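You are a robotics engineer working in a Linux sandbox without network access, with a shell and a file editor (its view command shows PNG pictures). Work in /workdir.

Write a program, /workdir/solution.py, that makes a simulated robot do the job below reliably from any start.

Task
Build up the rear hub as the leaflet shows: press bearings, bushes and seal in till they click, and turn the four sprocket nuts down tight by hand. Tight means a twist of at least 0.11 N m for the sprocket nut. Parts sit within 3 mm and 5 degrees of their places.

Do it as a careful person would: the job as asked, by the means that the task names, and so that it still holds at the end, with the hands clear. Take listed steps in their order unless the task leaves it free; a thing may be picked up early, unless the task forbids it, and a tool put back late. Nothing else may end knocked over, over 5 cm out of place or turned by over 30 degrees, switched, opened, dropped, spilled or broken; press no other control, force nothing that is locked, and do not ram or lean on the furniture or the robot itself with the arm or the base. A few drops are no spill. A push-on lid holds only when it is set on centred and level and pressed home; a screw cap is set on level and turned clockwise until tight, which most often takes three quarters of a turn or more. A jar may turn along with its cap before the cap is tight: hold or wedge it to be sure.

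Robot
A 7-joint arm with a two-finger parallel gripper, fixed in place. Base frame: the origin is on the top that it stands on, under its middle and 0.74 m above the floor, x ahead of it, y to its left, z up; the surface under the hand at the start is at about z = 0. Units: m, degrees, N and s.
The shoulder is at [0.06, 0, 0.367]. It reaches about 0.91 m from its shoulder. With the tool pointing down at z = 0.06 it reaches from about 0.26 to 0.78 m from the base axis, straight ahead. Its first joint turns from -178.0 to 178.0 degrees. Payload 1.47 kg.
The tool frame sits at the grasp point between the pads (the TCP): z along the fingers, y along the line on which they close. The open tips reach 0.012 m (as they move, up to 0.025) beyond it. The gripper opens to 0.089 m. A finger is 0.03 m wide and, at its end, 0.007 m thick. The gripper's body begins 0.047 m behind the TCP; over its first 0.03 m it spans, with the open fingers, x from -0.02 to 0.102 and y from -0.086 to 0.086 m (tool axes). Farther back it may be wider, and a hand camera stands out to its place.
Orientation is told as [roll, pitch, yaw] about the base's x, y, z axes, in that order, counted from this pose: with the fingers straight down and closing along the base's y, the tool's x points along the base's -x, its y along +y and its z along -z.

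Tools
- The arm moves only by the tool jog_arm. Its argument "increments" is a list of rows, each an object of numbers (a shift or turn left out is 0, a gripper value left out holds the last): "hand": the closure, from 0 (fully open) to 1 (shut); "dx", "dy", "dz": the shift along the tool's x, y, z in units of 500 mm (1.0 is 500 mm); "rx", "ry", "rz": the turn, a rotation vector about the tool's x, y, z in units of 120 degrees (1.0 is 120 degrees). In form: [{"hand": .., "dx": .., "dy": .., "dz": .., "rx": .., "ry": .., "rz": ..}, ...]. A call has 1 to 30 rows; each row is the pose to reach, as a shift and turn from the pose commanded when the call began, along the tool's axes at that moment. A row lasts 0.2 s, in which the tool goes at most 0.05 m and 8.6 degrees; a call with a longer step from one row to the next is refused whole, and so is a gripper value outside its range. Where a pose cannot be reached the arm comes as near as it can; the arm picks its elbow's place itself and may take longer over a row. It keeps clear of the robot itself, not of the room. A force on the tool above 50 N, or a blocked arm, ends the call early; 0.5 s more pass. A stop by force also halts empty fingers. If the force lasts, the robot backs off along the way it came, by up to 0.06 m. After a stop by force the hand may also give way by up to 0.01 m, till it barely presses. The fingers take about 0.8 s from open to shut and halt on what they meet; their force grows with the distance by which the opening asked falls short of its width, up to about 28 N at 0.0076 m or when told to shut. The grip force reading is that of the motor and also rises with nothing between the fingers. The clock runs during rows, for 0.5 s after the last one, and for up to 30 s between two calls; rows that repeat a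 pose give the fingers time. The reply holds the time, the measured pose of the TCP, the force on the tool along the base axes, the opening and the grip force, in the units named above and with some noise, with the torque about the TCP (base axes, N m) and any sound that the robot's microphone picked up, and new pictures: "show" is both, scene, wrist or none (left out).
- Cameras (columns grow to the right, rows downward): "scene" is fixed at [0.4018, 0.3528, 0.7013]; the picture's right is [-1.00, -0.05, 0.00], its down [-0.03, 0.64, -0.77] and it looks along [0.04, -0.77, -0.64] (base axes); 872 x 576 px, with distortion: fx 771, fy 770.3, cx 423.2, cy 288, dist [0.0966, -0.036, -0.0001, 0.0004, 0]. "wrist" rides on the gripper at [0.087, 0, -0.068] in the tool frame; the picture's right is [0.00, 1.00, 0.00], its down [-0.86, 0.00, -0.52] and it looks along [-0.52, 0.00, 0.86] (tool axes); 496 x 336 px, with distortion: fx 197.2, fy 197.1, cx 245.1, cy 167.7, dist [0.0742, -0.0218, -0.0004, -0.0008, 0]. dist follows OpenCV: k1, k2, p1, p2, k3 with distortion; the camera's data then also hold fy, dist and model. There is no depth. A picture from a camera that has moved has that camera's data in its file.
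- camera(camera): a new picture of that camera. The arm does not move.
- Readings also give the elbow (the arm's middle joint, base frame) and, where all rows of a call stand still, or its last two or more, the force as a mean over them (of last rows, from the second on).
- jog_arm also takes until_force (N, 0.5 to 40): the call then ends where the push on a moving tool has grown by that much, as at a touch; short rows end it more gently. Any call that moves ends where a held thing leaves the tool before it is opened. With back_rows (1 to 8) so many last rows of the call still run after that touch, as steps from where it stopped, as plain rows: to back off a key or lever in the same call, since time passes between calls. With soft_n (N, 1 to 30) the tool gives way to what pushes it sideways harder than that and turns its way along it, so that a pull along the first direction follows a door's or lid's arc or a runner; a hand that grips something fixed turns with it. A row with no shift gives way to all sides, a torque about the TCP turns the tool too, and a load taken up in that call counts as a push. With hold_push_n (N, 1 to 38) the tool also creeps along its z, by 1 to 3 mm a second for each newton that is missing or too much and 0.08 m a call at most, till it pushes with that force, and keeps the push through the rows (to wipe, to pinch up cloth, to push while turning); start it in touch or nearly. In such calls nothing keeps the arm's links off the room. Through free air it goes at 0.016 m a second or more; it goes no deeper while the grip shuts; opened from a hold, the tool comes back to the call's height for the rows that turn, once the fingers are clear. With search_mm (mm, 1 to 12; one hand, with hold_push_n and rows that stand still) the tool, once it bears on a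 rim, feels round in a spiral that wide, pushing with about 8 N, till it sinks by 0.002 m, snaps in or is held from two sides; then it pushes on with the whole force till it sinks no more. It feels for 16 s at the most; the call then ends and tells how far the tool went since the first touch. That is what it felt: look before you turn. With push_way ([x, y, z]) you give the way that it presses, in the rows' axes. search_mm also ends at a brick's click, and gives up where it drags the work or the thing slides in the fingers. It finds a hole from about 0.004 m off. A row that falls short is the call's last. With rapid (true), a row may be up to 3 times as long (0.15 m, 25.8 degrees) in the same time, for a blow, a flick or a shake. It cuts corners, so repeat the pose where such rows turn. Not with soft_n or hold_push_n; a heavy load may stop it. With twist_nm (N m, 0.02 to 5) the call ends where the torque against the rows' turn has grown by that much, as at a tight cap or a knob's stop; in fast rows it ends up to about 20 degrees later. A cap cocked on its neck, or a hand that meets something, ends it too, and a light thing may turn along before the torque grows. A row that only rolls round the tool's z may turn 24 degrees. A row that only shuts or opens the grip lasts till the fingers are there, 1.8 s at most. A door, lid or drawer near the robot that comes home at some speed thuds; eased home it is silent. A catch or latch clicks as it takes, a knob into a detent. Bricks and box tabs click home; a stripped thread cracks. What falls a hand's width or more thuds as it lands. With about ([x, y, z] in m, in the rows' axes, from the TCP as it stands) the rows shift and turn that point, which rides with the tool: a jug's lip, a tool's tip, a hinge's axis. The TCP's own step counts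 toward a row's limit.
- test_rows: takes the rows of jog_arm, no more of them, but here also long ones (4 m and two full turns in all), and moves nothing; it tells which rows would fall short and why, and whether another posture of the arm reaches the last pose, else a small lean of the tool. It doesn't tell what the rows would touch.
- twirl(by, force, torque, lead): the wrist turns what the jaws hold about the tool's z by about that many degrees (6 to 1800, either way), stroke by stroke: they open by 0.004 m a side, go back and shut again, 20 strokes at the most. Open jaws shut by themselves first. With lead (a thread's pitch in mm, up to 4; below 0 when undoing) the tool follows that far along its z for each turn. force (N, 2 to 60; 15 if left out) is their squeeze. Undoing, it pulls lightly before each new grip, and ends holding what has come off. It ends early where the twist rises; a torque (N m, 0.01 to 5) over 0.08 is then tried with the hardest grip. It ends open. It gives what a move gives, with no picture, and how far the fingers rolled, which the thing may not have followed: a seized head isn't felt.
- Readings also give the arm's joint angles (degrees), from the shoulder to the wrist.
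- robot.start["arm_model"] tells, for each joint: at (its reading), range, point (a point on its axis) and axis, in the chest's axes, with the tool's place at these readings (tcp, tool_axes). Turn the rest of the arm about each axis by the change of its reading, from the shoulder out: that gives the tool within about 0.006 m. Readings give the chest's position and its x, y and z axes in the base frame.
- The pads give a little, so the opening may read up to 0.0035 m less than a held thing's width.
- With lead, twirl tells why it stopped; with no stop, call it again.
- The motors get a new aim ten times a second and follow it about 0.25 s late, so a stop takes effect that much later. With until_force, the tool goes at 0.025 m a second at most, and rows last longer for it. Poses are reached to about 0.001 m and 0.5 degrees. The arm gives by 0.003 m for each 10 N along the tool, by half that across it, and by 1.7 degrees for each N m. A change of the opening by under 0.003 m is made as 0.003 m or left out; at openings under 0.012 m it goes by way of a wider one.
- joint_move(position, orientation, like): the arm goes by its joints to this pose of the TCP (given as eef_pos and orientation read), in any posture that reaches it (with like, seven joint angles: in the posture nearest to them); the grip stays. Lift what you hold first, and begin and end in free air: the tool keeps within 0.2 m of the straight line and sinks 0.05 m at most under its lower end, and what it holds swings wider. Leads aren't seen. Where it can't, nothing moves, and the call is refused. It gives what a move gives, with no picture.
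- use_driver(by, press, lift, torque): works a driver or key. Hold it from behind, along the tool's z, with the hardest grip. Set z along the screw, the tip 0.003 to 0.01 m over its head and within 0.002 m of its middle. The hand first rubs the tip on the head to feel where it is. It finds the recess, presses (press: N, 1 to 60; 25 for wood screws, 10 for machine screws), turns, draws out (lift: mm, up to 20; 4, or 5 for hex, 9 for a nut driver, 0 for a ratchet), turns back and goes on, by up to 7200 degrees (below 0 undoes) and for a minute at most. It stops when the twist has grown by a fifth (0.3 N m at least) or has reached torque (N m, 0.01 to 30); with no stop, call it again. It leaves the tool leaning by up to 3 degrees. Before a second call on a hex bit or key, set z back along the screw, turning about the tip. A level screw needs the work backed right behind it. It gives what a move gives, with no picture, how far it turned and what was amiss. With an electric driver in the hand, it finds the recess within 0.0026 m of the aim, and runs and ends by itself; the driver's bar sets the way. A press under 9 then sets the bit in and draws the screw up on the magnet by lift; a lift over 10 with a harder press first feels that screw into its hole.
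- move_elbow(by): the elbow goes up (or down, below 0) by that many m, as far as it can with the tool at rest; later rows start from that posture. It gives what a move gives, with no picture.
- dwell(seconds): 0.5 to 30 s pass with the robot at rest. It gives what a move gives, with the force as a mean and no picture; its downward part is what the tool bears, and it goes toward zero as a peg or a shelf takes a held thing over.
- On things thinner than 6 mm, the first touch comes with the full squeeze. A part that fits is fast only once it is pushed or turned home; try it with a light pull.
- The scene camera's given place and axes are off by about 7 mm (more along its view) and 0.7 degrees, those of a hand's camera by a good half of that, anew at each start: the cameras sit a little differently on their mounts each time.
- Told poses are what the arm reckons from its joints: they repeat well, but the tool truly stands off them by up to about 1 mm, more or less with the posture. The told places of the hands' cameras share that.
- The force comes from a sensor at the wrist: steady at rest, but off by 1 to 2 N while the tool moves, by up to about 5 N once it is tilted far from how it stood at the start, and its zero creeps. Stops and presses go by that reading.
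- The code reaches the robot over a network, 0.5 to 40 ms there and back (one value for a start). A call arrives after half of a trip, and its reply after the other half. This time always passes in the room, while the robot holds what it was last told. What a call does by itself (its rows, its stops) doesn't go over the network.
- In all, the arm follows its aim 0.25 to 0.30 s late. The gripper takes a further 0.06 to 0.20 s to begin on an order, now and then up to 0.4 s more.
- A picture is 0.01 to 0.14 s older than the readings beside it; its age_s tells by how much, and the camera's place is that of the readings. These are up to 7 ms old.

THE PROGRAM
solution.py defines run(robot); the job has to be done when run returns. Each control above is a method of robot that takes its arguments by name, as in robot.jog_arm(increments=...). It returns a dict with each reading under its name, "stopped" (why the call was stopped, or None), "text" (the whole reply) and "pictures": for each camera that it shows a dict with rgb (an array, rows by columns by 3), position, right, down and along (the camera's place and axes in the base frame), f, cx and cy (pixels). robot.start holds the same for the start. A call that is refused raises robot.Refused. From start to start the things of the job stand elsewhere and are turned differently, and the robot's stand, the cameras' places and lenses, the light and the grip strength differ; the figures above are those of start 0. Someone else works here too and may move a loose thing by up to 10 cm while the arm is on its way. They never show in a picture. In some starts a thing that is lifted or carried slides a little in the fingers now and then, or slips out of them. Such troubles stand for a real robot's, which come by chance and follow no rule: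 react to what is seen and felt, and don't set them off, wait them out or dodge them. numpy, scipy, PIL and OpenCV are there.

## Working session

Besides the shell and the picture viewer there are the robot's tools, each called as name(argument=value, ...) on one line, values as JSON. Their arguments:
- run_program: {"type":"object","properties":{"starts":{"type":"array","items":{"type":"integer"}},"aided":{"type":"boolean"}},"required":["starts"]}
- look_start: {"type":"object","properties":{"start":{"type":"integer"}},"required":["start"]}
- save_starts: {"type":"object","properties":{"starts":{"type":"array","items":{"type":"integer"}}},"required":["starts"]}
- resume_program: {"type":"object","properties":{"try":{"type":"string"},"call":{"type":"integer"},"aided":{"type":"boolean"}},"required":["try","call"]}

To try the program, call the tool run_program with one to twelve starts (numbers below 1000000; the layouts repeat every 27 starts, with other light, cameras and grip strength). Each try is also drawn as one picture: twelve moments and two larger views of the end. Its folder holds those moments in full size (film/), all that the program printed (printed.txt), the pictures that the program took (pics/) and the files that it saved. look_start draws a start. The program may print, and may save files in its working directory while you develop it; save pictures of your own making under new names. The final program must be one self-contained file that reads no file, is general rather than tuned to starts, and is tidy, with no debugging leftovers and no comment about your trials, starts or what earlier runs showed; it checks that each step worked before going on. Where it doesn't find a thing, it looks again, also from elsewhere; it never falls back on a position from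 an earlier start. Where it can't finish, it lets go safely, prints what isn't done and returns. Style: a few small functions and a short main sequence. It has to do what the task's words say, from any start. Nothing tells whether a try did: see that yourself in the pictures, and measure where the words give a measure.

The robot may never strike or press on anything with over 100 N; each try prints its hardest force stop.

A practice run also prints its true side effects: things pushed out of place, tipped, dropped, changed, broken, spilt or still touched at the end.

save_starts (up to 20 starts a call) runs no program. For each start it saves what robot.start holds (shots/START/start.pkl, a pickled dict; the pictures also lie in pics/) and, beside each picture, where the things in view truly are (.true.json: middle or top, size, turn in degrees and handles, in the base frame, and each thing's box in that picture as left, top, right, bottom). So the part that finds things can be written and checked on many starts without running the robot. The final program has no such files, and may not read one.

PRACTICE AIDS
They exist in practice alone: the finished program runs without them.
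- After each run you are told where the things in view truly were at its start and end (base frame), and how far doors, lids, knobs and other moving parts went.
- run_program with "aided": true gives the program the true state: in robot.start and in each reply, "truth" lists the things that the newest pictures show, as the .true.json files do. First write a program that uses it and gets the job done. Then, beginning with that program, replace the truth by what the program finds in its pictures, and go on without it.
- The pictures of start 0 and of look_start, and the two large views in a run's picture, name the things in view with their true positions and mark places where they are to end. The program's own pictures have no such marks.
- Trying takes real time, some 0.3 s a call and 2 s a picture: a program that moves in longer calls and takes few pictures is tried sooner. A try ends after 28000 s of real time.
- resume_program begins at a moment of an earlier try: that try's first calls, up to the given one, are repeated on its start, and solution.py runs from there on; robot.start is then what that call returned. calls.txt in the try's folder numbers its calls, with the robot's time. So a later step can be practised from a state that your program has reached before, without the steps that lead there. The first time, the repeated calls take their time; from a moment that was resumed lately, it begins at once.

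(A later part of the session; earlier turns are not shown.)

```bash
cd /workdir; wc -l src/*; cat src/00_head.py src/05_debug.py src/10_geometry.py src/20_view.py
```

```text
   55 src/00_head.py
   25 src/05_debug.py
   98 src/10_geometry.py
  192 src/20_view.py
  302 src/25_parts.py
   60 src/26_fallen.py
   32 src/28_hand.py
  115 src/30_bench.py
  190 src/35_arm.py
  140 src/40_plan.py
  184 src/45_eyes.py
  452 src/50_skills.py
   53 src/60_main.py
 1898 total
"""Builds up the rear hub in the order of the leaflet.

The scene camera finds the parts board; the wrist camera, calibrated on the
hub, finds every part just before it is taken. Parts that lie, lean or stand
out of upright reach are first stood on a free spot of the board. Lengths are
in metres, angles in degrees, places in the base frame.
"""
from collections import Counter, namedtuple
from contextlib import suppress
from functools import partial
from itertools import chain, islice, product

import cv2
import numpy as np
from scipy.ndimage import map_coordinates
from scipy.optimize import least_squares, linear_sum_assignment
from scipy.spatial.transform import Rotation

X, Y, Z = np.eye(3)
CENTRE = np.zeros(3)
MM = 0.001

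BOARD_HALF = np.array([0.3198, 0.1598])
BOARD_TOP = 0.018

# A part is a ring: its sizes, its look, the radii of the edges on its face, and the depth of a good grip.
Kind = namedtuple('Kind', 'name radius bore height look edges hold')
TUBE = Kind('spacer tube', 0.011, 0.0087, 0.050, 'black', (0.0087, 0.011), 0.012)
ORANGE = Kind('orange bearing', 0.020, 0.0086, 0.012, 'orange', (0.0086, 0.0112, 0.0173), 0.0085)
BUSH = Kind('drive bush', 0.0123, 0.0073, 0.020, 'black', (0.0053, 0.0073, 0.0123), 0.010)
BLUE = Kind('blue bearing', 0.0235, 0.010, 0.014, 'blue', (0.010, 0.0127, 0.0203), 0.010)
SEAL = Kind('dust seal', 0.0235, 0.014, 0.008, 'brown', (0.0137, 0.0235), 0.005)
NUT = Kind('sprocket nut', 0.0092, 0.0051, 0.011, 'steel', (0.0051,), 0.0055)
COLLAR = Kind('axle collar', 0.014, 0.0086, 0.024, 'steel', (0.0086, 0.014), 0.010)
CARRIER = Kind('carrier', 0.064, 0.0239, 0.029, 'iron', (), None)
SPROCKET = Kind('sprocket', 0.0755, 0.0297, 0.006, 'gold', (), None)
LEAFLET = [TUBE, ORANGE, *[BUSH] * 4, CARRIER, BLUE, SEAL, SPROCKET, *[NUT] * 4, COLLAR]

POCKET_CIRCLE = 0.043
STUD_CIRCLE = 0.052
CARRIER_RISE = 0.061      # from the board to its place on the hub
BORE_TOP, HUB_TOP, BOSS_TOP, STUD_TOP = 0.081, 0.093, 0.120, 0.128
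BUSH_TOP, CARRIER_TOP, BLUE_TOP, SPROCKET_TOP, COLLAR_TOP = 0.095, 0.109, 0.112, 0.115, 0.136
FRONT_ROW, BACK_ROW = -0.13, 0.06
GOOD_MATCH = 0.45


class Trouble(Exception):
    """A step that cannot be finished."""


class Lost(Trouble):
    """A thing is not where it was, or has left the fingers: worth another try."""


np.set_printoptions(precision=4, suppress=True, linewidth=200)  # DEBUG
CLOCK = [None]  # DEBUG
def log(*words): print('%6.1f' % (CLOCK[0].reply['time'] if CLOCK[0] else 0), *[round(float(w), 4) if isinstance(w, float) else w for w in words], file=open('log.txt', 'a'))  # DEBUG
def brief(part): return part and '%s %s tilt %.0f to %.0f score %.2f' % (part.kind.name, part.centre, np.degrees(np.arccos(np.clip(part.axis[2], -1, 1))), bearing(part.axis), part.score)  # DEBUG
def said(reply): return ' | '.join(l.replace('stopped in row', 'stop').replace('the force on the tool changed by as much as was asked', 'force').replace('the tool went since the first touch', 'went').split('; the commanded')[0][:200] for l in reply['text'].split('\n') if not l.startswith(('joints allow', 'stops so far', 'mean force')) and l.split(':')[0] not in ('moment', 'time', 'eef_pos', 'orientation', 'width', 'finger_force', 'joint angles', 'elbow', 'chest position', 'chest axes'))  # DEBUG
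import pickle, copy  # DEBUG
QUICK, FIRST, RESUME, TRIAL = False, 0, None, None  # DEBUG
class Counted:  # DEBUG
    def __init__(s, r): s.r, s.n, s.start, s.Refused = r, 0, r.start, r.Refused  # DEBUG
    def __getattr__(s, name): s.n += 1; return getattr(s.r, name)  # DEBUG
def pname(piece): return {CARRIER: 'sprocket carrier', SPROCKET: 'gold'}.get(piece.kind, 'rear hub')  # DEBUG
def checkpoint(f):  # DEBUG
    b = f.bench; index = 15 - len(b.to_fit); log('==', index, b.to_fit[0].name, 'call', f.arm.robot.n)  # DEBUG
    pickle.dump((f.eyes.mount, f.sag, f.clicked, f.arm.sounds, b.board.pose, [(p in b.pieces, p.frame.pose, p.outline, p.bulk, p.middle) for p in (b.hub, b.carrier, b.sprocket)], [(LEAFLET.index(p.kind), *p[1:]) for p in b.parts]), open('state%d.pkl' % index, 'wb'))  # DEBUG
def resumed(f):  # DEBUG
    b = f.bench; f.eyes.mount, f.sag, f.clicked, f.arm.sounds, board, pieces, parts = pickle.load(open('/workdir/runs/%s/state%d.pkl' % (RESUME, FIRST), 'rb')); b.lay_out(Frame(*board))  # DEBUG
    for p, (there, pose, p.outline, p.bulk, p.middle) in zip((b.hub, b.carrier, b.sprocket), pieces): p.frame = Frame(*pose); there or b.forget(p)  # DEBUG
    b.parts = [Part(LEAFLET[p[0]], *p[1:]) for p in parts]; del b.to_fit[:FIRST]; left = f.steps()[FIRST:]; f.steps = lambda: left; f.eyes.get_bearings = lambda: None  # DEBUG
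TRUTH = [[]]  # DEBUG
def true_near(point, name=''):  # DEBUG
    T = [t for t in TRUTH[0] if name in t['name']]  # DEBUG
    if not T or point is None: return ''  # DEBUG
    t = min(T, key=lambda t: np.linalg.norm(np.array(t['centre']) - point)); return '[true %s off %s tilt %s yaw %s]' % (t['name'][-6:], ((point - np.array(t['centre'])) * 1e3).round(1), t['tilt'], t['yaw'])  # DEBUG
SHOTS = [0]  # DEBUG
def keep(pic, arm): SHOTS[0] += 1; pickle.dump(dict(pic, p=arm.pose.p, R=arm.pose.R, width=arm.width, time=arm.reply['time'], truth=TRUTH[0], load=arm.load), open('shots.pkl', 'ab'))  # DEBUG
# ---------------------------------------------------------------- geometry

def unit(v):
    return v / np.linalg.norm(v, axis=-1, keepdims=True)


def turn(axis, angle):
    return Rotation.from_rotvec(np.multiply(axis, angle), degrees=True).as_matrix()


def heading(angle):
    a = np.radians(angle)
    return np.stack([np.cos(a), np.sin(a), 0 * a], -1)


def bearing(v):
    return np.degrees(np.arctan2(v[1], v[0]))


def wrap(angle, period=360):
    return (angle + period / 2) % period - period / 2


def at_height(p, z):
    return np.array([p[0], p[1], z])


def gap(p, q):
    """Distance on the level."""
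    return np.linalg.norm(np.asarray(p)[..., :2] - np.asarray(q)[..., :2], axis=-1)


def grid(*axes):
    return np.stack(np.meshgrid(*axes, indexing='ij'), -1).reshape(-1, len(axes))


def steps(reach, step):
    return np.arange(-round(reach / step), round(reach / step) + 1) * step


class Frame:
    """A place on the table with a turn about the vertical."""

    def __init__(self, x, y, yaw):
        self.pose, self.origin, self.yaw = np.array([x, y, yaw]), np.array([x, y, 0.0]), yaw
        self.axes = turn(Z, yaw)

    def world(self, local):
        return np.asarray(local) @ self.axes.T + self.origin

    def local(self, world):
        return (np.asarray(world) - self.origin) @ self.axes

    def relate(self, pose):
        return Pose(self.local(pose.p), self.axes.T @ pose.R)

    def carry(self, pose):
        return Pose(self.world(pose.p), self.axes @ pose.R)


def off_board(board, points):
    """Level distance from the board's outline, below 0 over the board."""
    return (np.abs(board.local(points)[..., :2]) - BOARD_HALF).max(-1)


def floor_under(board, points):
    return np.where(off_board(board, points) < 0, BOARD_TOP, 0.0)


# An outline is an array of points on edges, with a second array a little further along them.

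def circles(*specs):
    """Level circles, each given as (radius, z) or, four times round, as (radius, z, pitch radius)."""
    rings = []
    for radius, z, *pitch in specs:
        angles = np.linspace(0, 360, int(12 + 900 * radius), endpoint=False)
        ring = radius * heading(np.stack([angles, angles + 1])) + z * Z
        rings += [ring + pitch[0] * heading(45 + 90 * i) for i in range(4)] if pitch else [ring]
    return np.concatenate(rings, 1)


def board_outline():
    corners = np.c_[BOARD_HALF * [[1, 1], [-1, 1], [-1, -1], [1, -1]], [BOARD_TOP] * 4]
    share = np.linspace(0.02, 0.98, 40)[:, None] + np.array([0, 0.002])[:, None, None]
    return np.concatenate([a + share * (b - a) for a, b in zip(corners, np.roll(corners, -1, 0))], 1)


POCKETS, STUDS = (radius * heading(45 + 90 * np.arange(4)) for radius in (POCKET_CIRCLE, STUD_CIRCLE))
BOARD_OUTLINE = board_outline()
HUB_OUTLINE = circles((0.0261, 0.093), (0.0212, 0.093), (0.0629, 0.0912), (0.0598, 0.0912),
                      (0.0168, 0.093, POCKET_CIRCLE), (0.0135, 0.093, POCKET_CIRCLE))
CARRIER_OUTLINE = circles((0.064, 0.047), (0.029, 0.057), (0.0239, 0.057), (0.004, 0.067, STUD_CIRCLE))
SPROCKET_OUTLINE = circles((0.0297, 0.038), (0.0053, 0.038, STUD_CIRCLE))
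MOUNTED_OUTLINE = CARRIER_OUTLINE + CARRIER_RISE * Z
WHEEL_OUTLINE = circles((0.0295, SPROCKET_TOP), (0.0237, BOSS_TOP), (0.0137, BOSS_TOP),
                        (0.004, STUD_TOP, STUD_CIRCLE), (0.0053, SPROCKET_TOP, STUD_CIRCLE))


# ---------------------------------------------------------------- pictures

def sample(image, pixels, order=1):
    """The picture's values at pixels given as column + i * row; 0 outside it."""
    return map_coordinates(image, [pixels.imag, pixels.real], order=order, prefilter=False)


class View:
    """A picture and the camera that took it."""

    def __init__(self, picture, mount=np.zeros(6)):
        self.rgb = np.asarray(picture['rgb'], np.float32)
        self.lens = np.array([[picture['f'], 0, picture['cx']],
                              [0, picture.get('fy', picture['f']), picture['cy']], [0, 0, 1]])
        self.dist = np.array(picture.get('dist', np.zeros(5)), float)
        axes = np.c_[picture['right'], picture['down'], picture['along']]
        self.told = np.array(picture['position']), Rotation.from_matrix(axes).as_matrix()
        self.remount(mount)
        self.tone = np.sqrt(self.rgb + 4)
        smooth = cv2.GaussianBlur(self.tone, (0, 0), 0.6)
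        slope = np.gradient(smooth, axis=1) + 1j * np.gradient(smooth, axis=0)
        self.edges = (slope ** 2).sum(2) / ((np.abs(slope) ** 2).sum(2) + 0.35 ** 2)
        self.shown = np.ones(self.edges.shape)

    def blank(self, mask):
        """Leaves out the pixels that the hand covers."""
        self.edges[mask] = self.shown[mask] = 0

    def remount(self, mount):
        """Corrects the told place by a shift (mm) and a turn in the camera's axes."""
        place, axes = self.told
        self.place, self.axes = place + axes @ mount[:3] * MM, axes @ turn(mount[3:], 1)

    def project(self, points):
        p = (points - self.place) @ self.axes
        ray = (p[..., 0] + 1j * p[..., 1]) / np.maximum(p[..., 2], 0.01)
        square = np.minimum(ray.real ** 2 + ray.imag ** 2, 3)
        ray = ray * (1 + square * (self.dist[0] + square * self.dist[1]))
        (fx, _, cx), (_, fy, cy) = self.lens[:2]
        return cx + fx * ray.real + 1j * (cy + fy * ray.imag)

    def colours(self, points):
        pixels = self.project(points)
        return np.stack([sample(self.rgb[..., c], pixels) for c in range(3)], -1)

    def edge_match(self, pixels, along):
        """How well the picture's edges run through these pixels in these directions, -1 to 1."""
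        return -(sample(self.edges, pixels) * np.conj(along) / (along + 1e-9)).real

    def nearest_edges(self, outline, reach):
        """The strongest edge within reach (pixels) of each point: its pixel, the normal, and if found."""
        pixels, ahead = self.project(outline)
        normal = 1j * (ahead - pixels) / np.abs(ahead - pixels + 1e-9)
        offsets = steps(reach + 0.75, 0.25)
        across = pixels[:, None] + normal[:, None] * offsets
        profile = np.stack([sample(self.tone[..., c], across, 3) for c in range(3)], -1)
        contrast = np.linalg.norm(profile[:, 4:] - profile[:, :-4], axis=2)
        peak = contrast.argmax(1)
        inner = np.clip(peak, 1, contrast.shape[1] - 2)
        a, b, c = (contrast[np.arange(len(peak)), inner + i] for i in (-1, 0, 1))
        shift = offsets[inner + 2] + 0.125 * (a - c) / (a - 2 * b + c - 1e-9)
        clear = sample(self.shown, across).min(1) > 0.99
        return pixels + shift * normal, normal, (peak == inner) & (b > 0.25) & clear


def outline_match(views, outline, poses):
    """The mean edge match of an outline for each pose (x, y, yaw)."""
    scores = np.zeros(len(poses))
    for yaw in np.unique(poses[:, 2]):
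        chosen = np.flatnonzero(poses[:, 2] == yaw)
        for batch in np.array_split(chosen, len(chosen) // 1000 + 1):
            points = (outline @ turn(Z, yaw).T)[:, None] + (poses[batch] * [1, 1, 0])[:, None]
            for view in views:
                pixels, ahead = view.project(points)
                scores[batch] += view.edge_match(pixels, ahead - pixels).mean(1) / len(views)
    return scores


def edge_errors(views, outline, frames, reach):
    """Finds the edges near each view's own frame; gives their misfit as a function of a common pose."""
    seen = [view.nearest_edges(frame.world(outline), reach) for view, frame in zip(views, frames)]

    def errors(pose):
        points = Frame(*pose).world(outline[0])
        return np.concatenate([((view.project(points) - edge) * np.conj(normal)).real[found]
                               for view, (edge, normal, found) in zip(views, seen)])
    return errors


def best_fit(errors, first, scale):
    """Robust least squares, held lightly to the first guess."""
    x = np.zeros(len(first))
    for loss in ('soft_l1', 'cauchy'):
        x = least_squares(lambda x: np.r_[errors(first + x * scale), 0.02 * x], x,
                          loss=loss, f_scale=0.4, ftol=1e-5).x
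    return first + x * scale


def snap(views, outline, frame):
    for reach in (2.5, 1.5, 1.2):
        frame = Frame(*best_fit(edge_errors(views, outline, [frame] * len(views), reach), frame.pose, [MM, MM, 1]))
    return frame


def find_outline(views, outline, centre, reach, yaws=steps(45, 5)[1:]):
    """Searches round a centre for a thing with fourfold symmetry; gives the match and its frame."""
    spots = grid(steps(reach, 0.002), steps(reach, 0.002), [0]) + at_height(centre, 0)
    round_middle = np.abs(gap(outline[0], Z) - gap(outline[1], Z)) < 1e-9
    spots = spots[np.argsort(-outline_match(views, outline[:, round_middle][:, ::2], spots))[:40]]
    poses = np.concatenate([spots + [0, 0, yaw] for yaw in yaws])
    frame = snap(views, outline, Frame(*poses[outline_match(views, outline, poses).argmax()]))
    seen = np.mean([sample(view.shown, view.project(frame.world(outline[0]))) for view in views])
    return outline_match(views, outline, frame.pose[None])[0] / max(seen, 0.5), frame


def find_hub_roughly(view, centre):
    """Finds the hub before the camera is calibrated; gives the match, its frame and a first mount."""
    trials = []
    for shift in steps(15, 5):
        mount = np.r_[Z * shift, 0, 0, 0]
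        view.remount(mount)
        trials.append((*find_outline([view], HUB_OUTLINE, centre, 0.11), mount))
    return max(trials, key=lambda trial: trial[0])


def fit_board(views, board):
    """Refines the board's frame by its edges in the wrist camera's views."""
    for reach_x, reach_y, step in ((0, 0.04, 0.002), (0.08, 0.002, 0.002), (0.004, 0.004, 0.001)):
        spots = board.world(grid(steps(reach_x, step), steps(reach_y, step), [0]))
        yaws = board.yaw + (steps(3, 0.5) if reach_y > 0.01 else steps(0.25, 0.25))
        poses = np.concatenate([spots + [0, 0, yaw] for yaw in yaws])
        board = Frame(*poses[outline_match(views, BOARD_OUTLINE, poses).argmax()])
    return snap(views, BOARD_OUTLINE, board)


def calibrate(hub_views, board_views, hub, board, mount):
    """Fits the hub's and the board's frames and the wrist camera's mount to all views at once."""
    views = hub_views + board_views

    def errors(x):
        for view in views:
            view.remount(x[6:])
        small_turn = np.repeat(0.2 * x[9:], 100)    # seen from above, the camera's turn and the hub's look alike
        return np.concatenate([small_turn, *(term(pose) for term, pose in zip(terms, (x[:3], x[3:6])))])

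    for view in views:
        view.remount(mount)
    hubs = [find_outline([view], HUB_OUTLINE, hub.origin, 0.016, hub.yaw + steps(3, 3))[1] for view in hub_views]
    for stage, reach in enumerate((2, 1.5, 4, 3, 2, 1.2)):
        terms = [edge_errors(hub_views, HUB_OUTLINE, hubs, min(reach, 2))]
        if stage >= 2:
            board = fit_board(views, board) if stage == 2 else board
            terms.append(edge_errors(views, BOARD_OUTLINE, [board] * len(views), reach))
        x = best_fit(errors, np.r_[hub.pose, board.pose, mount], [MM, MM, 1] * 2 + [1] * 6)
        errors(x)
        hub, board, mount = Frame(*x[:3]), Frame(*x[3:6]), x[6:]
        hubs = [hub] * len(hub_views)
    return hub, board, mount


def tint(rgb):
    """Redness and blueness, which do not change with the amount of light."""
    return np.log((rgb[..., ::2] + 4) / (rgb[..., 1:2] + 4))


def find_board(view):
    """The board in the scene picture, with x toward the carrier and y toward the leaflet."""
    tints = tint(view.rgb).reshape(-1, 2)
    table = np.median(tints[tints[:, 0] < np.percentile(tints[:, 0], 5) + 0.08], 0)

    def wood_and_table(points):
        red, blue = np.moveaxis(tint(view.colours(points)) - table, -1, 0)
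        return (red > 0.2) & (np.abs(red - blue - 0.41) < 0.12), np.hypot(red, blue) < 0.12

    cell, axis = 0.005, steps(1.1, 0.005)
    spots = grid(axis, axis, [BOARD_TOP]).reshape(len(axis), len(axis), 3)
    masks = np.float32(wood_and_table(spots))
    size = tuple(int(n) for n in 2 * BOARD_HALF[::-1] // cell // 2 * 2 + 1)
    fits = []
    for yaw in range(0, 180, 2):
        spin = cv2.getRotationMatrix2D((len(axis) // 2,) * 2, -yaw, 1)
        wood, green = (cv2.warpAffine(mask, spin, mask.shape) for mask in masks)
        score = cv2.blur(wood - green, size) * (cv2.blur(green, (size[0] + 12, size[1] + 12))
                                                - cv2.blur(green, size)).clip(0)
        best = np.unravel_index(score.argmax(), score.shape)
        fits.append((score.max(), *(turn(Z, yaw) @ spots[best])[:2], yaw))
    score, x, y, yaw = max(fits)
    back_row = grid(steps(0.28, 0.01), steps(0.04, 0.01) + 0.06, [0.05])
    either_way = Frame(x, y, yaw), Frame(x, y, yaw + 180)
    return min(either_way, key=lambda b: wood_and_table(b.world(back_row))[0].mean()) if score > 0.04 else None
```

```bash
cd /workdir; cat src/25_parts.py src/26_fallen.py
```

```text
# ---------------------------------------------------------------- finding the small parts

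# The axis points to the part's top. Its two ends look alike, so the clue keeps what is known of that way.
Part = namedtuple('Part', 'kind centre axis score clue', defaults=[Z])

# Tints of the coloured parts, taken relative to the board's wood.
WOOD_TINT = np.array([0.11, -0.22])
TINTS = {'grey': (-0.1, 0.19), 'orange': (0.49, -0.24), 'blue': (-0.58, 0.71), 'brown': (0.55, 0.02)}
TABLE_TINT = np.array([-0.31, 0.07])


def stands(part):
    return abs(part.axis[2]) > 0.999


def with_top(part, clue):
    """The part, taking the end that points more this way as its top."""
    return part._replace(axis=part.axis * np.copysign(1, part.axis @ (clue + 0.1 * Z)), clue=clue)


def tumbled_top(board, part):
    """Where a part's top points, by how far it has tumbled on after falling off the board."""
    spot = board.local(part.centre)
    beyond = spot - np.clip(spot, [*-BOARD_HALF, -1], [*BOARD_HALF, 1])
    lengths = beyond / (part.kind.radius + part.kind.height / 2)
    far = np.linalg.norm(lengths)
    return Z * np.sign(1.3 + lengths[1]) + board.axes @ lengths / max(far, 0.1) * np.sign(1.8 - far)


def is_alike(part, other):
    return np.linalg.norm(part.centre - other.centre) < 0.004 and abs(part.axis @ other.axis) > 0.98


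def ramp(value, low, high):
    return np.clip((value - low) / (high - low), 0, 1)


def blur(image, sigma):
    return cv2.GaussianBlur(np.float32(image), (0, 0), sigma)


def grown(mask, pixels):
    return cv2.dilate(np.uint8(mask), np.ones((2 * pixels + 1,) * 2, np.uint8)) > 0


def hull_mask(view, points):
    """The pixels that the convex hull of these points covers."""
    mask = np.zeros(view.rgb.shape[:2], np.uint8)
    points = points[(points - view.place) @ view.axes[:, 2] > 0.02]
    if len(points) > 2:
        pixels = view.project(points)
        cv2.fillConvexPoly(mask, cv2.convexHull(np.int32(np.c_[pixels.real, pixels.imag].round())), 1)
    return mask > 0


def covered(view, shapes, margin=2):
    return grown(np.any([hull_mask(view, points) for points in shapes], 0), margin)


def ground_points(view, z):
    """Where each pixel's ray meets the level z."""
    rows, columns = view.rgb.shape[:2]
    pixels = grid(np.arange(rows), np.arange(columns))[:, None, ::-1].astype(np.float32)
    rays = np.c_[cv2.undistortPoints(pixels, view.lens, view.dist)[:, 0], np.ones(len(pixels))] @ view.axes.T
    return (view.place + rays * (view.place[2] - z) / np.maximum(-rays[:, 2:], 0.05)).reshape(rows, columns, 3)


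def on_bench(board, spots, sure):
    """Which spots lie within the hull of those that surely show the board or the table."""
    cells = np.int32(board.local(spots)[..., :2] / MM + 600).clip(0, 1199)
    plan = np.zeros((1200, 1200), np.uint8)
    if sure.any():
        cv2.fillConvexPoly(plan, cv2.convexHull(cells[sure]), 1)
    return plan[cells[..., 1], cells[..., 0]] > 0


def usual_light(light, mask):
    """The brightness of the masked surface round each pixel."""
    overall = np.median(light[mask]) if mask.any() else 130
    return (cv2.blur(light * mask, (61, 61)) + 0.02 * overall) / (cv2.blur(np.float32(mask), (61, 61)) + 0.02)


def look_maps(view, board, hidden):
    """For each look of part, how much each pixel speaks for it (1) or against it (-1)."""
    low = ground_points(view, 0)
    top = off_board(board, ground_points(view, BOARD_TOP)) < 0
    wooden = top | (off_board(board, low) < 0)
    rgb = blur(view.rgb, 0.6)
    tints, light = tint(rgb), rgb.mean(2)
    tints -= np.median(tints[top & ~hidden], 0) if (top & ~hidden).sum() > 500 else WOOD_TINT
    green = (np.linalg.norm(tints - TABLE_TINT, axis=2) < 0.08) & ~hidden & (off_board(board, low) < 0.2)
    bench = ~grown(~on_bench(board, low, ~grown(~green, 1) | wooden), 1)

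    near_wood = blur(wooden, 2)
    greenness = np.clip(tints @ TABLE_TINT / (TABLE_TINT @ TABLE_TINT),
                        ramp(near_wood, 0.4, 0), ramp(near_wood, 1, 0.6))
    oddness = np.linalg.norm(tints - greenness[..., None] * TABLE_TINT, axis=2)
    plain = (oddness < 0.05) & bench & ~hidden
    to_wood = light / usual_light(light, plain & top)
    to_ground = np.where(wooden, to_wood, light / usual_light(light, plain & ~wooden))
    odd = ramp(oddness, 0.04, 0.12)
    away = {look: np.linalg.norm(tints - tone, axis=2) for look, tone in TINTS.items()}
    nearest = np.min(list(away.values()), 0)
    like = {look: ramp(d, 0.4, 0.25) * ramp(d - nearest, 0.08, 0) for look, d in away.items()}
    grey = odd * like.pop('grey')
    shaded = np.where(top, 0.42, 0.25) * ramp(to_ground, 0.85, 0.6)
    maps = {look: np.maximum(share, 0.5 * grey) for look, share in like.items()}
    maps['steel'] = np.maximum(grey, shaded) * (0.75 + 0.25 * ramp(to_wood, 0.3, 0.45))
    maps['black'] = np.maximum(np.maximum(grey, shaded), top * ramp(to_wood, 0.55, 0.35)) * ramp(to_wood, 0.8, 0.5)
    maps = {look: np.float32((2 * share - 1) * bench) for look, share in maps.items()}
    maps['black'] += ~bench * (0.3 - 1.3 * ramp(to_wood, 0.45, 0.75))
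    return maps


def rims(kind, centres, axes, eye):
    """As seen from the eye: the outline of a ring at each of these poses, and its near face's two edges."""
    to_eye = eye - centres
    height = (to_eye * axes).sum(1, keepdims=True)
    side = to_eye - height * axes + 1e-9
    up, front = np.where(height < 0, -axes, axes), unit(side)
    half = np.arccos(np.minimum(kind.radius / np.linalg.norm(side, axis=1, keepdims=True), 1))
    face_shows = np.abs(height) > kind.height / 2

    def arc(start, end, count, radius, level):
        angles = (start + (end - start) * np.linspace(0, 1, count))[..., None]
        return ((centres + level * kind.height * up)[:, None]
                + radius * (np.cos(angles) * front[:, None] + np.sin(angles) * np.cross(up, front)[:, None]))

    far = arc(-half, half, 11, kind.radius, -0.5)
    near = arc(half, np.where(face_shows, 2 * np.pi - half, -half), 15, kind.radius, 0.5)
    share = np.linspace(0.2, 1, 5)[:, None]
    outline = np.concatenate([far, far[:, -1:] + share[:-1] * (near[:, :1] - far[:, -1:]),
                              near, near[:, -1:] + share * (far[:, :1] - near[:, -1:])], 1)
    return outline, arc(-half, half, 9, kind.radius, 0.5), arc(0 * half, 2 * np.pi, 15, kind.bore, 0.5), face_shows[:, 0]


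def clipped_by_board(board, points, eye):
    """Moves the points that the board hides to its edge; also tells which those are."""
    through = board.local(eye + (points - eye) * (eye[2] - BOARD_TOP) / (eye[2] - points[..., 2:]))
    beyond = np.abs(through[..., :2]) - BOARD_HALF
    hidden = (points[..., 2] < BOARD_TOP - MM) & (np.abs(beyond.max(-1) + 0.025) < 0.025)
    through[..., :2] -= np.sign(through[..., :2]) * beyond * (beyond == beyond.max(-1, keepdims=True))
    return np.where(hidden[..., None], board.world(through), points), hidden


class Evidence:
    """What one wrist picture tells of loose parts."""

    def __init__(self, view, board, maps, hidden):
        self.view, self.board, self.maps, self.known = view, board, maps, np.ones(hidden.shape, np.float32)
        self.forget(hidden)

    def forget(self, mask):
        """Takes pixels that something else explains out of the account."""
        self.known[mask] = 0
        self.maps = {look: image * self.known for look, image in self.maps.items()}
        self.sums = {look: image.cumsum(1) - image / 2 for look, image in self.maps.items()}

    def within(self, look, loops):
        """The sum of a look's map within each closed loop of pixels, by Green's theorem."""
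        last = self.known.shape[1] - 1
        middle, rise = (loops[:, 1:] + loops[:, :-1]) / 2, np.diff(loops.imag)
        rim, axis = (sample(self.sums[look], np.clip(column, 0, last) + 1j * middle.imag)
                     for column in (middle.real, middle.real.mean(1, keepdims=True)))
        return ((rim - axis) * rise).sum(1) * np.sign((middle.real * rise).sum(1))

    def along(self, lines, weight=1):
        """The length of each line of pixels that runs on edges."""
        middle, step = (lines[:, 1:] + lines[:, :-1]) / 2, np.diff(lines)
        return (self.view.edge_match(middle, step) * np.abs(step) * sample(self.known, middle) * weight).sum(1)

    def support(self, kind, centres, axes):
        """How much of the picture (square mm) a part at each of these poses explains."""
        view = self.view
        outline, face, bore, face_shows = rims(kind, centres, axes, view.place)
        outline, hidden = clipped_by_board(self.board, outline, view.place)
        outline, face, bore = view.project(outline), view.project(face), view.project(bore)
        pixel = np.maximum((centres - view.place) @ view.axes[:, 2], 0.05) / view.lens[0, 0] / MM
        area = self.within(kind.look, outline) - face_shows * np.minimum(self.within(kind.look, bore), 0)
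        length = self.along(outline, ~hidden[:, 1:]) + face_shows * (self.along(face) + 1.5 * self.along(bore))
        return area * pixel ** 2 + 2 * length * pixel

    def outline(self, part):
        return rims(part.kind, part.centre[None], part.axis[None], self.view.place)[0][0]

    def surroundings(self, part):
        """How much the pixels just outside a part look like it, -1 to 1."""
        outline = self.outline(part)
        return sample(self.maps[part.kind.look], self.view.project(outline + 0.005 * unit(outline - part.centre))).mean()

    def sight(self, centres):
        """How well this picture shows these spots, 0 to 1."""
        pixels = self.view.project(centres[:, None] + 0.012 * heading(np.arange(0, 360, 45)))
        return sample(self.known, pixels).mean(1) * ramp(np.linalg.norm(centres - self.view.place, axis=1), 0.45, 0.15)


def resting(kind, poses):
    """Centres and axes of a part at rest; a pose is x, y, the floor's z, and the bearing and tilt of its axis."""
    tilt = np.radians(poses[:, 4:])
    axes = np.sin(tilt) * heading(poses[:, 3]) + np.cos(tilt) * Z
    return poses[:, :3] + Z * (kind.radius * np.abs(np.sin(tilt)) + kind.height / 2 * np.abs(np.cos(tilt))), axes


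def pose_scores(evidence, weights, kind, poses):
    """The pictures' support for each pose, less what speaks against the part resting so."""
    board = evidence[0].board
    centres, axes = resting(kind, poses)
    support = sum(w * e.support(kind, centres, axes) for e, w in zip(evidence, weights))
    level = heading(poses[:, 3] + 90)
    ring = heading(np.arange(0, 360, 15)) * kind.radius
    ring = ring[:, :1] * level[:, None] + ring[:, 1:2] * np.cross(axes, level)[:, None]
    body = np.concatenate([(centres + share * kind.height * axes)[:, None] + ring for share in (-0.5, 0, 0.5)], 1)
    clear = np.maximum(off_board(board, body), body[..., 2] - BOARD_TOP).min(1) / MM
    overhang = (poses[:, 2] > 0) * off_board(board, centres) / MM
    leaning = poses[:, 4] % 90 != 0
    wrong = np.maximum([-clear - 1, overhang - 1, leaning * (clear - 2)], 0)
    return support - 15 * (wrong ** 2).sum(0) - 40 * leaning


def climb(score, pose, stride):
    """Pattern search for the best pose near this one."""
    moves = grid(*[[0, -1, 1] if s else [0] for s in stride]) * stride
    for _ in range(30):
        scores = score(pose + moves)
        pose = pose + moves[scores.argmax()]
        if scores.argmax() == 0:
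            moves = moves / 2
            if moves[:, 0].max() < 0.2 * MM:
                break
    return scores.max(), pose


def postures(board, spot):
    """The ways a part may rest near a spot: floor, bearings, tilt, and the search's strides in these two."""
    edge = off_board(board, spot)
    floors = [z for z, there in ((0, edge > -0.025), (BOARD_TOP, edge < 0.025)) if there]
    ways = [(z, [0], 0, [0, 0]) for z in floors] + [(z, range(0, 180, 20), 90, [10, 0]) for z in floors]
    return ways + [(0, range(0, 360, 45), 37, [14, 8])] * int(abs(edge - 0.01) < 0.035)


def fit_part(evidence, kinds, spot):
    """The kind and pose that best explain what the pictures show round a spot; None if nothing does."""
    sights = np.array([e.sight(spot[None])[0] for e in evidence])
    best = [i for i in np.argsort(-sights)[:4] if sights[i] > 0.15 * sights.max()]
    if not best:
        return None
    evidence, weights = [evidence[i] for i in best], sights[best] / sights[best].sum()
    ray = spot - evidence[0].view.place
    seeds = []
    for kind, (floor, bearings, tilt, stride) in product(kinds, postures(evidence[0].board, spot)):
        height = resting(kind, np.array([[0, 0, floor, 0, tilt]]))[0][0, 2]
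        x, y, _ = spot + ray * (height - spot[2]) / ray[2]
        shifts = steps(0.8, 0.27) * max(kind.radius, kind.height / 2)
        poses = grid(x + shifts, y + shifts, [floor], bearings, [tilt])
        score = partial(pose_scores, evidence, weights, kind)
        scores = score(poses)
        seeds.append((scores.max(), kind, score, poses[scores.argmax()], [2 * MM, 2 * MM, 0, *stride]))
    fits = [(*climb(*seed[2:]), seed[1]) for seed in sorted(seeds, key=lambda seed: -seed[0])[:5]]
    score, pose, kind = max(fits, key=lambda fit: fit[0])
    centres, axes = resting(kind, pose[None])
    part = Part(kind, centres[0], axes[0], score / (4 * kind.radius ** 2 / MM ** 2))
    alone = sum(w * e.surroundings(part) for e, w in zip(evidence, weights)) < 0.1
    before_leaflet = evidence[0].board.local(part.centre)[1] < BOARD_HALF[1]
    return part if alone and before_leaflet and part.score > 0.24 else None


def centred(part, view):
    """A standing part with its centre set by the edges on its top face."""
    top = part.centre[2] + part.kind.height / 2
    spots = grid(steps(0.002, 0.0002), steps(0.002, 0.0002), [0]) + at_height(part.centre, 0)
    match = outline_match([view], circles(*[(radius, top) for radius in part.kind.edges]), spots)
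    return part._replace(centre=at_height(spots[match.argmax()], part.centre[2])) if match.max() > 0.4 else part


def likely_spots(evidence, look, spots):
    """The spots where the pictures agree on a blob of this look, the clearest first."""
    sights = np.array([e.sight(spots) for e in evidence])
    blobs = np.array([sample(blur(np.maximum(e.maps[look], 0), 3.5), e.view.project(spots)) for e in evidence])
    strength = (blobs * sights).sum(0) / (sights.sum(0) + 0.1)
    peaks = []
    while strength.max() > 0.13 and len(peaks) < 25:
        peaks.append(spots[strength.argmax()])
        strength[gap(spots, peaks[-1]) < 0.016] = 0
    return peaks


def find_parts(evidence, kinds, spots):
    """All small parts of these kinds that the pictures show among these spots."""
    spots = spots + np.outer(floor_under(evidence[0].board, spots) + 0.011, Z)
    parts = []
    for looks in (['blue'], ['orange'], ['brown'], ['black', 'steel']):
        alike = [kind for kind in kinds if kind.look in looks]
        for spot in likely_spots(evidence, looks[-1], spots) if alike else []:
            if all(gap(spot, part.centre) > part.kind.radius + 0.005 for part in parts):
                part = fit_part(evidence, alike, spot)
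                if part and all(gap(part.centre, other.centre) > other.kind.radius for other in parts):
                    parts.append(part)
                    for e in evidence:
                        e.forget(covered(e.view, [e.outline(part)], 1))
    return parts


# ---------------------------------------------------------------- finding what has fallen on other things

def plain_maps(view, board):
    """Like look_maps, for a part that may lie on the hub."""
    rgb = blur(view.rgb, 0.6)
    tints, light = tint(rgb), rgb.mean(2)
    wood = (off_board(board, ground_points(view, BOARD_TOP)) < 0) & (np.linalg.norm(tints - WOOD_TINT, axis=2) < 0.15)
    tints -= np.median(np.r_[tints[wood], [WOOD_TINT]], 0)
    light /= np.median(np.r_[light[wood], 140])
    red, blue = np.moveaxis(tints, 2, 0)
    grey = ramp(blue, 0.02, 0.1) * ramp(np.abs(red), 0.27, 0.2)
    like = {look: ramp(np.linalg.norm(tints - tone, axis=2), 0.4, 0.25) for look, tone in TINTS.items()}
    like.update(orange=np.maximum(like['orange'], grey / 2), blue=np.maximum(like['blue'], grey / 2),
                gold=ramp(red + blue, -0.04, -0.12) * ramp(np.abs(red), 0.2, 0.13),
                iron=grey * ramp(light, 0.85, 0.65), black=ramp(light, 0.6, 0.3) * ramp(red, -0.27, -0.2),
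                steel=np.maximum(grey, ramp(red + blue, -0.08, 0) * ramp(light, 0.85, 0.7) * ramp(red, 0.3, 0.15))
                * (0.5 + 0.5 * np.maximum(ramp(light, 0.5, 0.65), ramp(blue, 0.15, 0.08))))
    return {look: np.float32(2 * share - 1) for look, share in like.items()}


def leans(poses):
    """The turns of poses given as a place and the x and y of a rotation vector."""
    return turn(poses[:, 3:5] @ [X, Y], 1)


def fit_freely(evidence, kind, spots):
    """A part at any lean, with its middle near one of these spots."""
    def score(poses):
        return np.mean([e.support(kind, poses[:, :3], leans(poses) @ Z) for e in evidence], 0)

    strength = 0
    for e in evidence:
        size = kind.radius * e.view.lens[0, 0] / np.linalg.norm(spots.mean(0) - e.view.place)
        strength += sample(blur(np.maximum(e.maps[kind.look], 0), 0.7 * size), e.view.project(spots))
    turns = grid(steps(90, 22.5), steps(90, 22.5))
    poses = np.array([np.r_[pair] for pair in product(spots[np.argsort(-strength)[:120]], turns[gap(turns, Z) < 100])])
    fits = [climb(score, seed, [kind.radius / 8] * 3 + [8, 8]) for seed in poses[np.argsort(-score(poses))[:80:10]]]
    support, pose = max(fits, key=lambda fit: fit[0])
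    return Part(kind, pose[:3], leans(pose[None])[0] @ Z, support / (4 * kind.radius ** 2 / MM ** 2))


def fit_edges(views, outline, part):
    """Refines a large part's pose by an outline round its middle; gives the part and its turn about its axis."""
    def match(poses):
        points = outline[:, None] @ (leans(poses) @ turn(Z * poses[:, 5:], 1)).transpose(0, 2, 1) + poses[:, None, :3]
        seen = [(view, *view.project(points)) for view in views]
        return np.mean([view.edge_match(pixels, ahead - pixels).mean(1) for view, pixels, ahead in seen], 0)

    first = np.r_[part.centre, lean_of(part)[:2], 0]
    poses = first + grid(*[steps(0.002, 0.002)] * 2, steps(0.008, 0.002), *[steps(4, 4)] * 2, steps(44, 4))
    scores = np.concatenate([match(batch) for batch in np.array_split(poses, 20)])
    score, pose = climb(match, poses[scores.argmax()], [MM] * 3 + [2] * 3)
    return Part(part.kind, pose[:3], leans(pose[None])[0] @ Z, score), pose[5]


def lean_of(part):
    """The rotation vector that takes the vertical to a part's axis."""
    return np.cross(Z, part.axis) * np.degrees(1 / np.sinc(np.arccos(min(part.axis[2], 1)) / np.pi))
```

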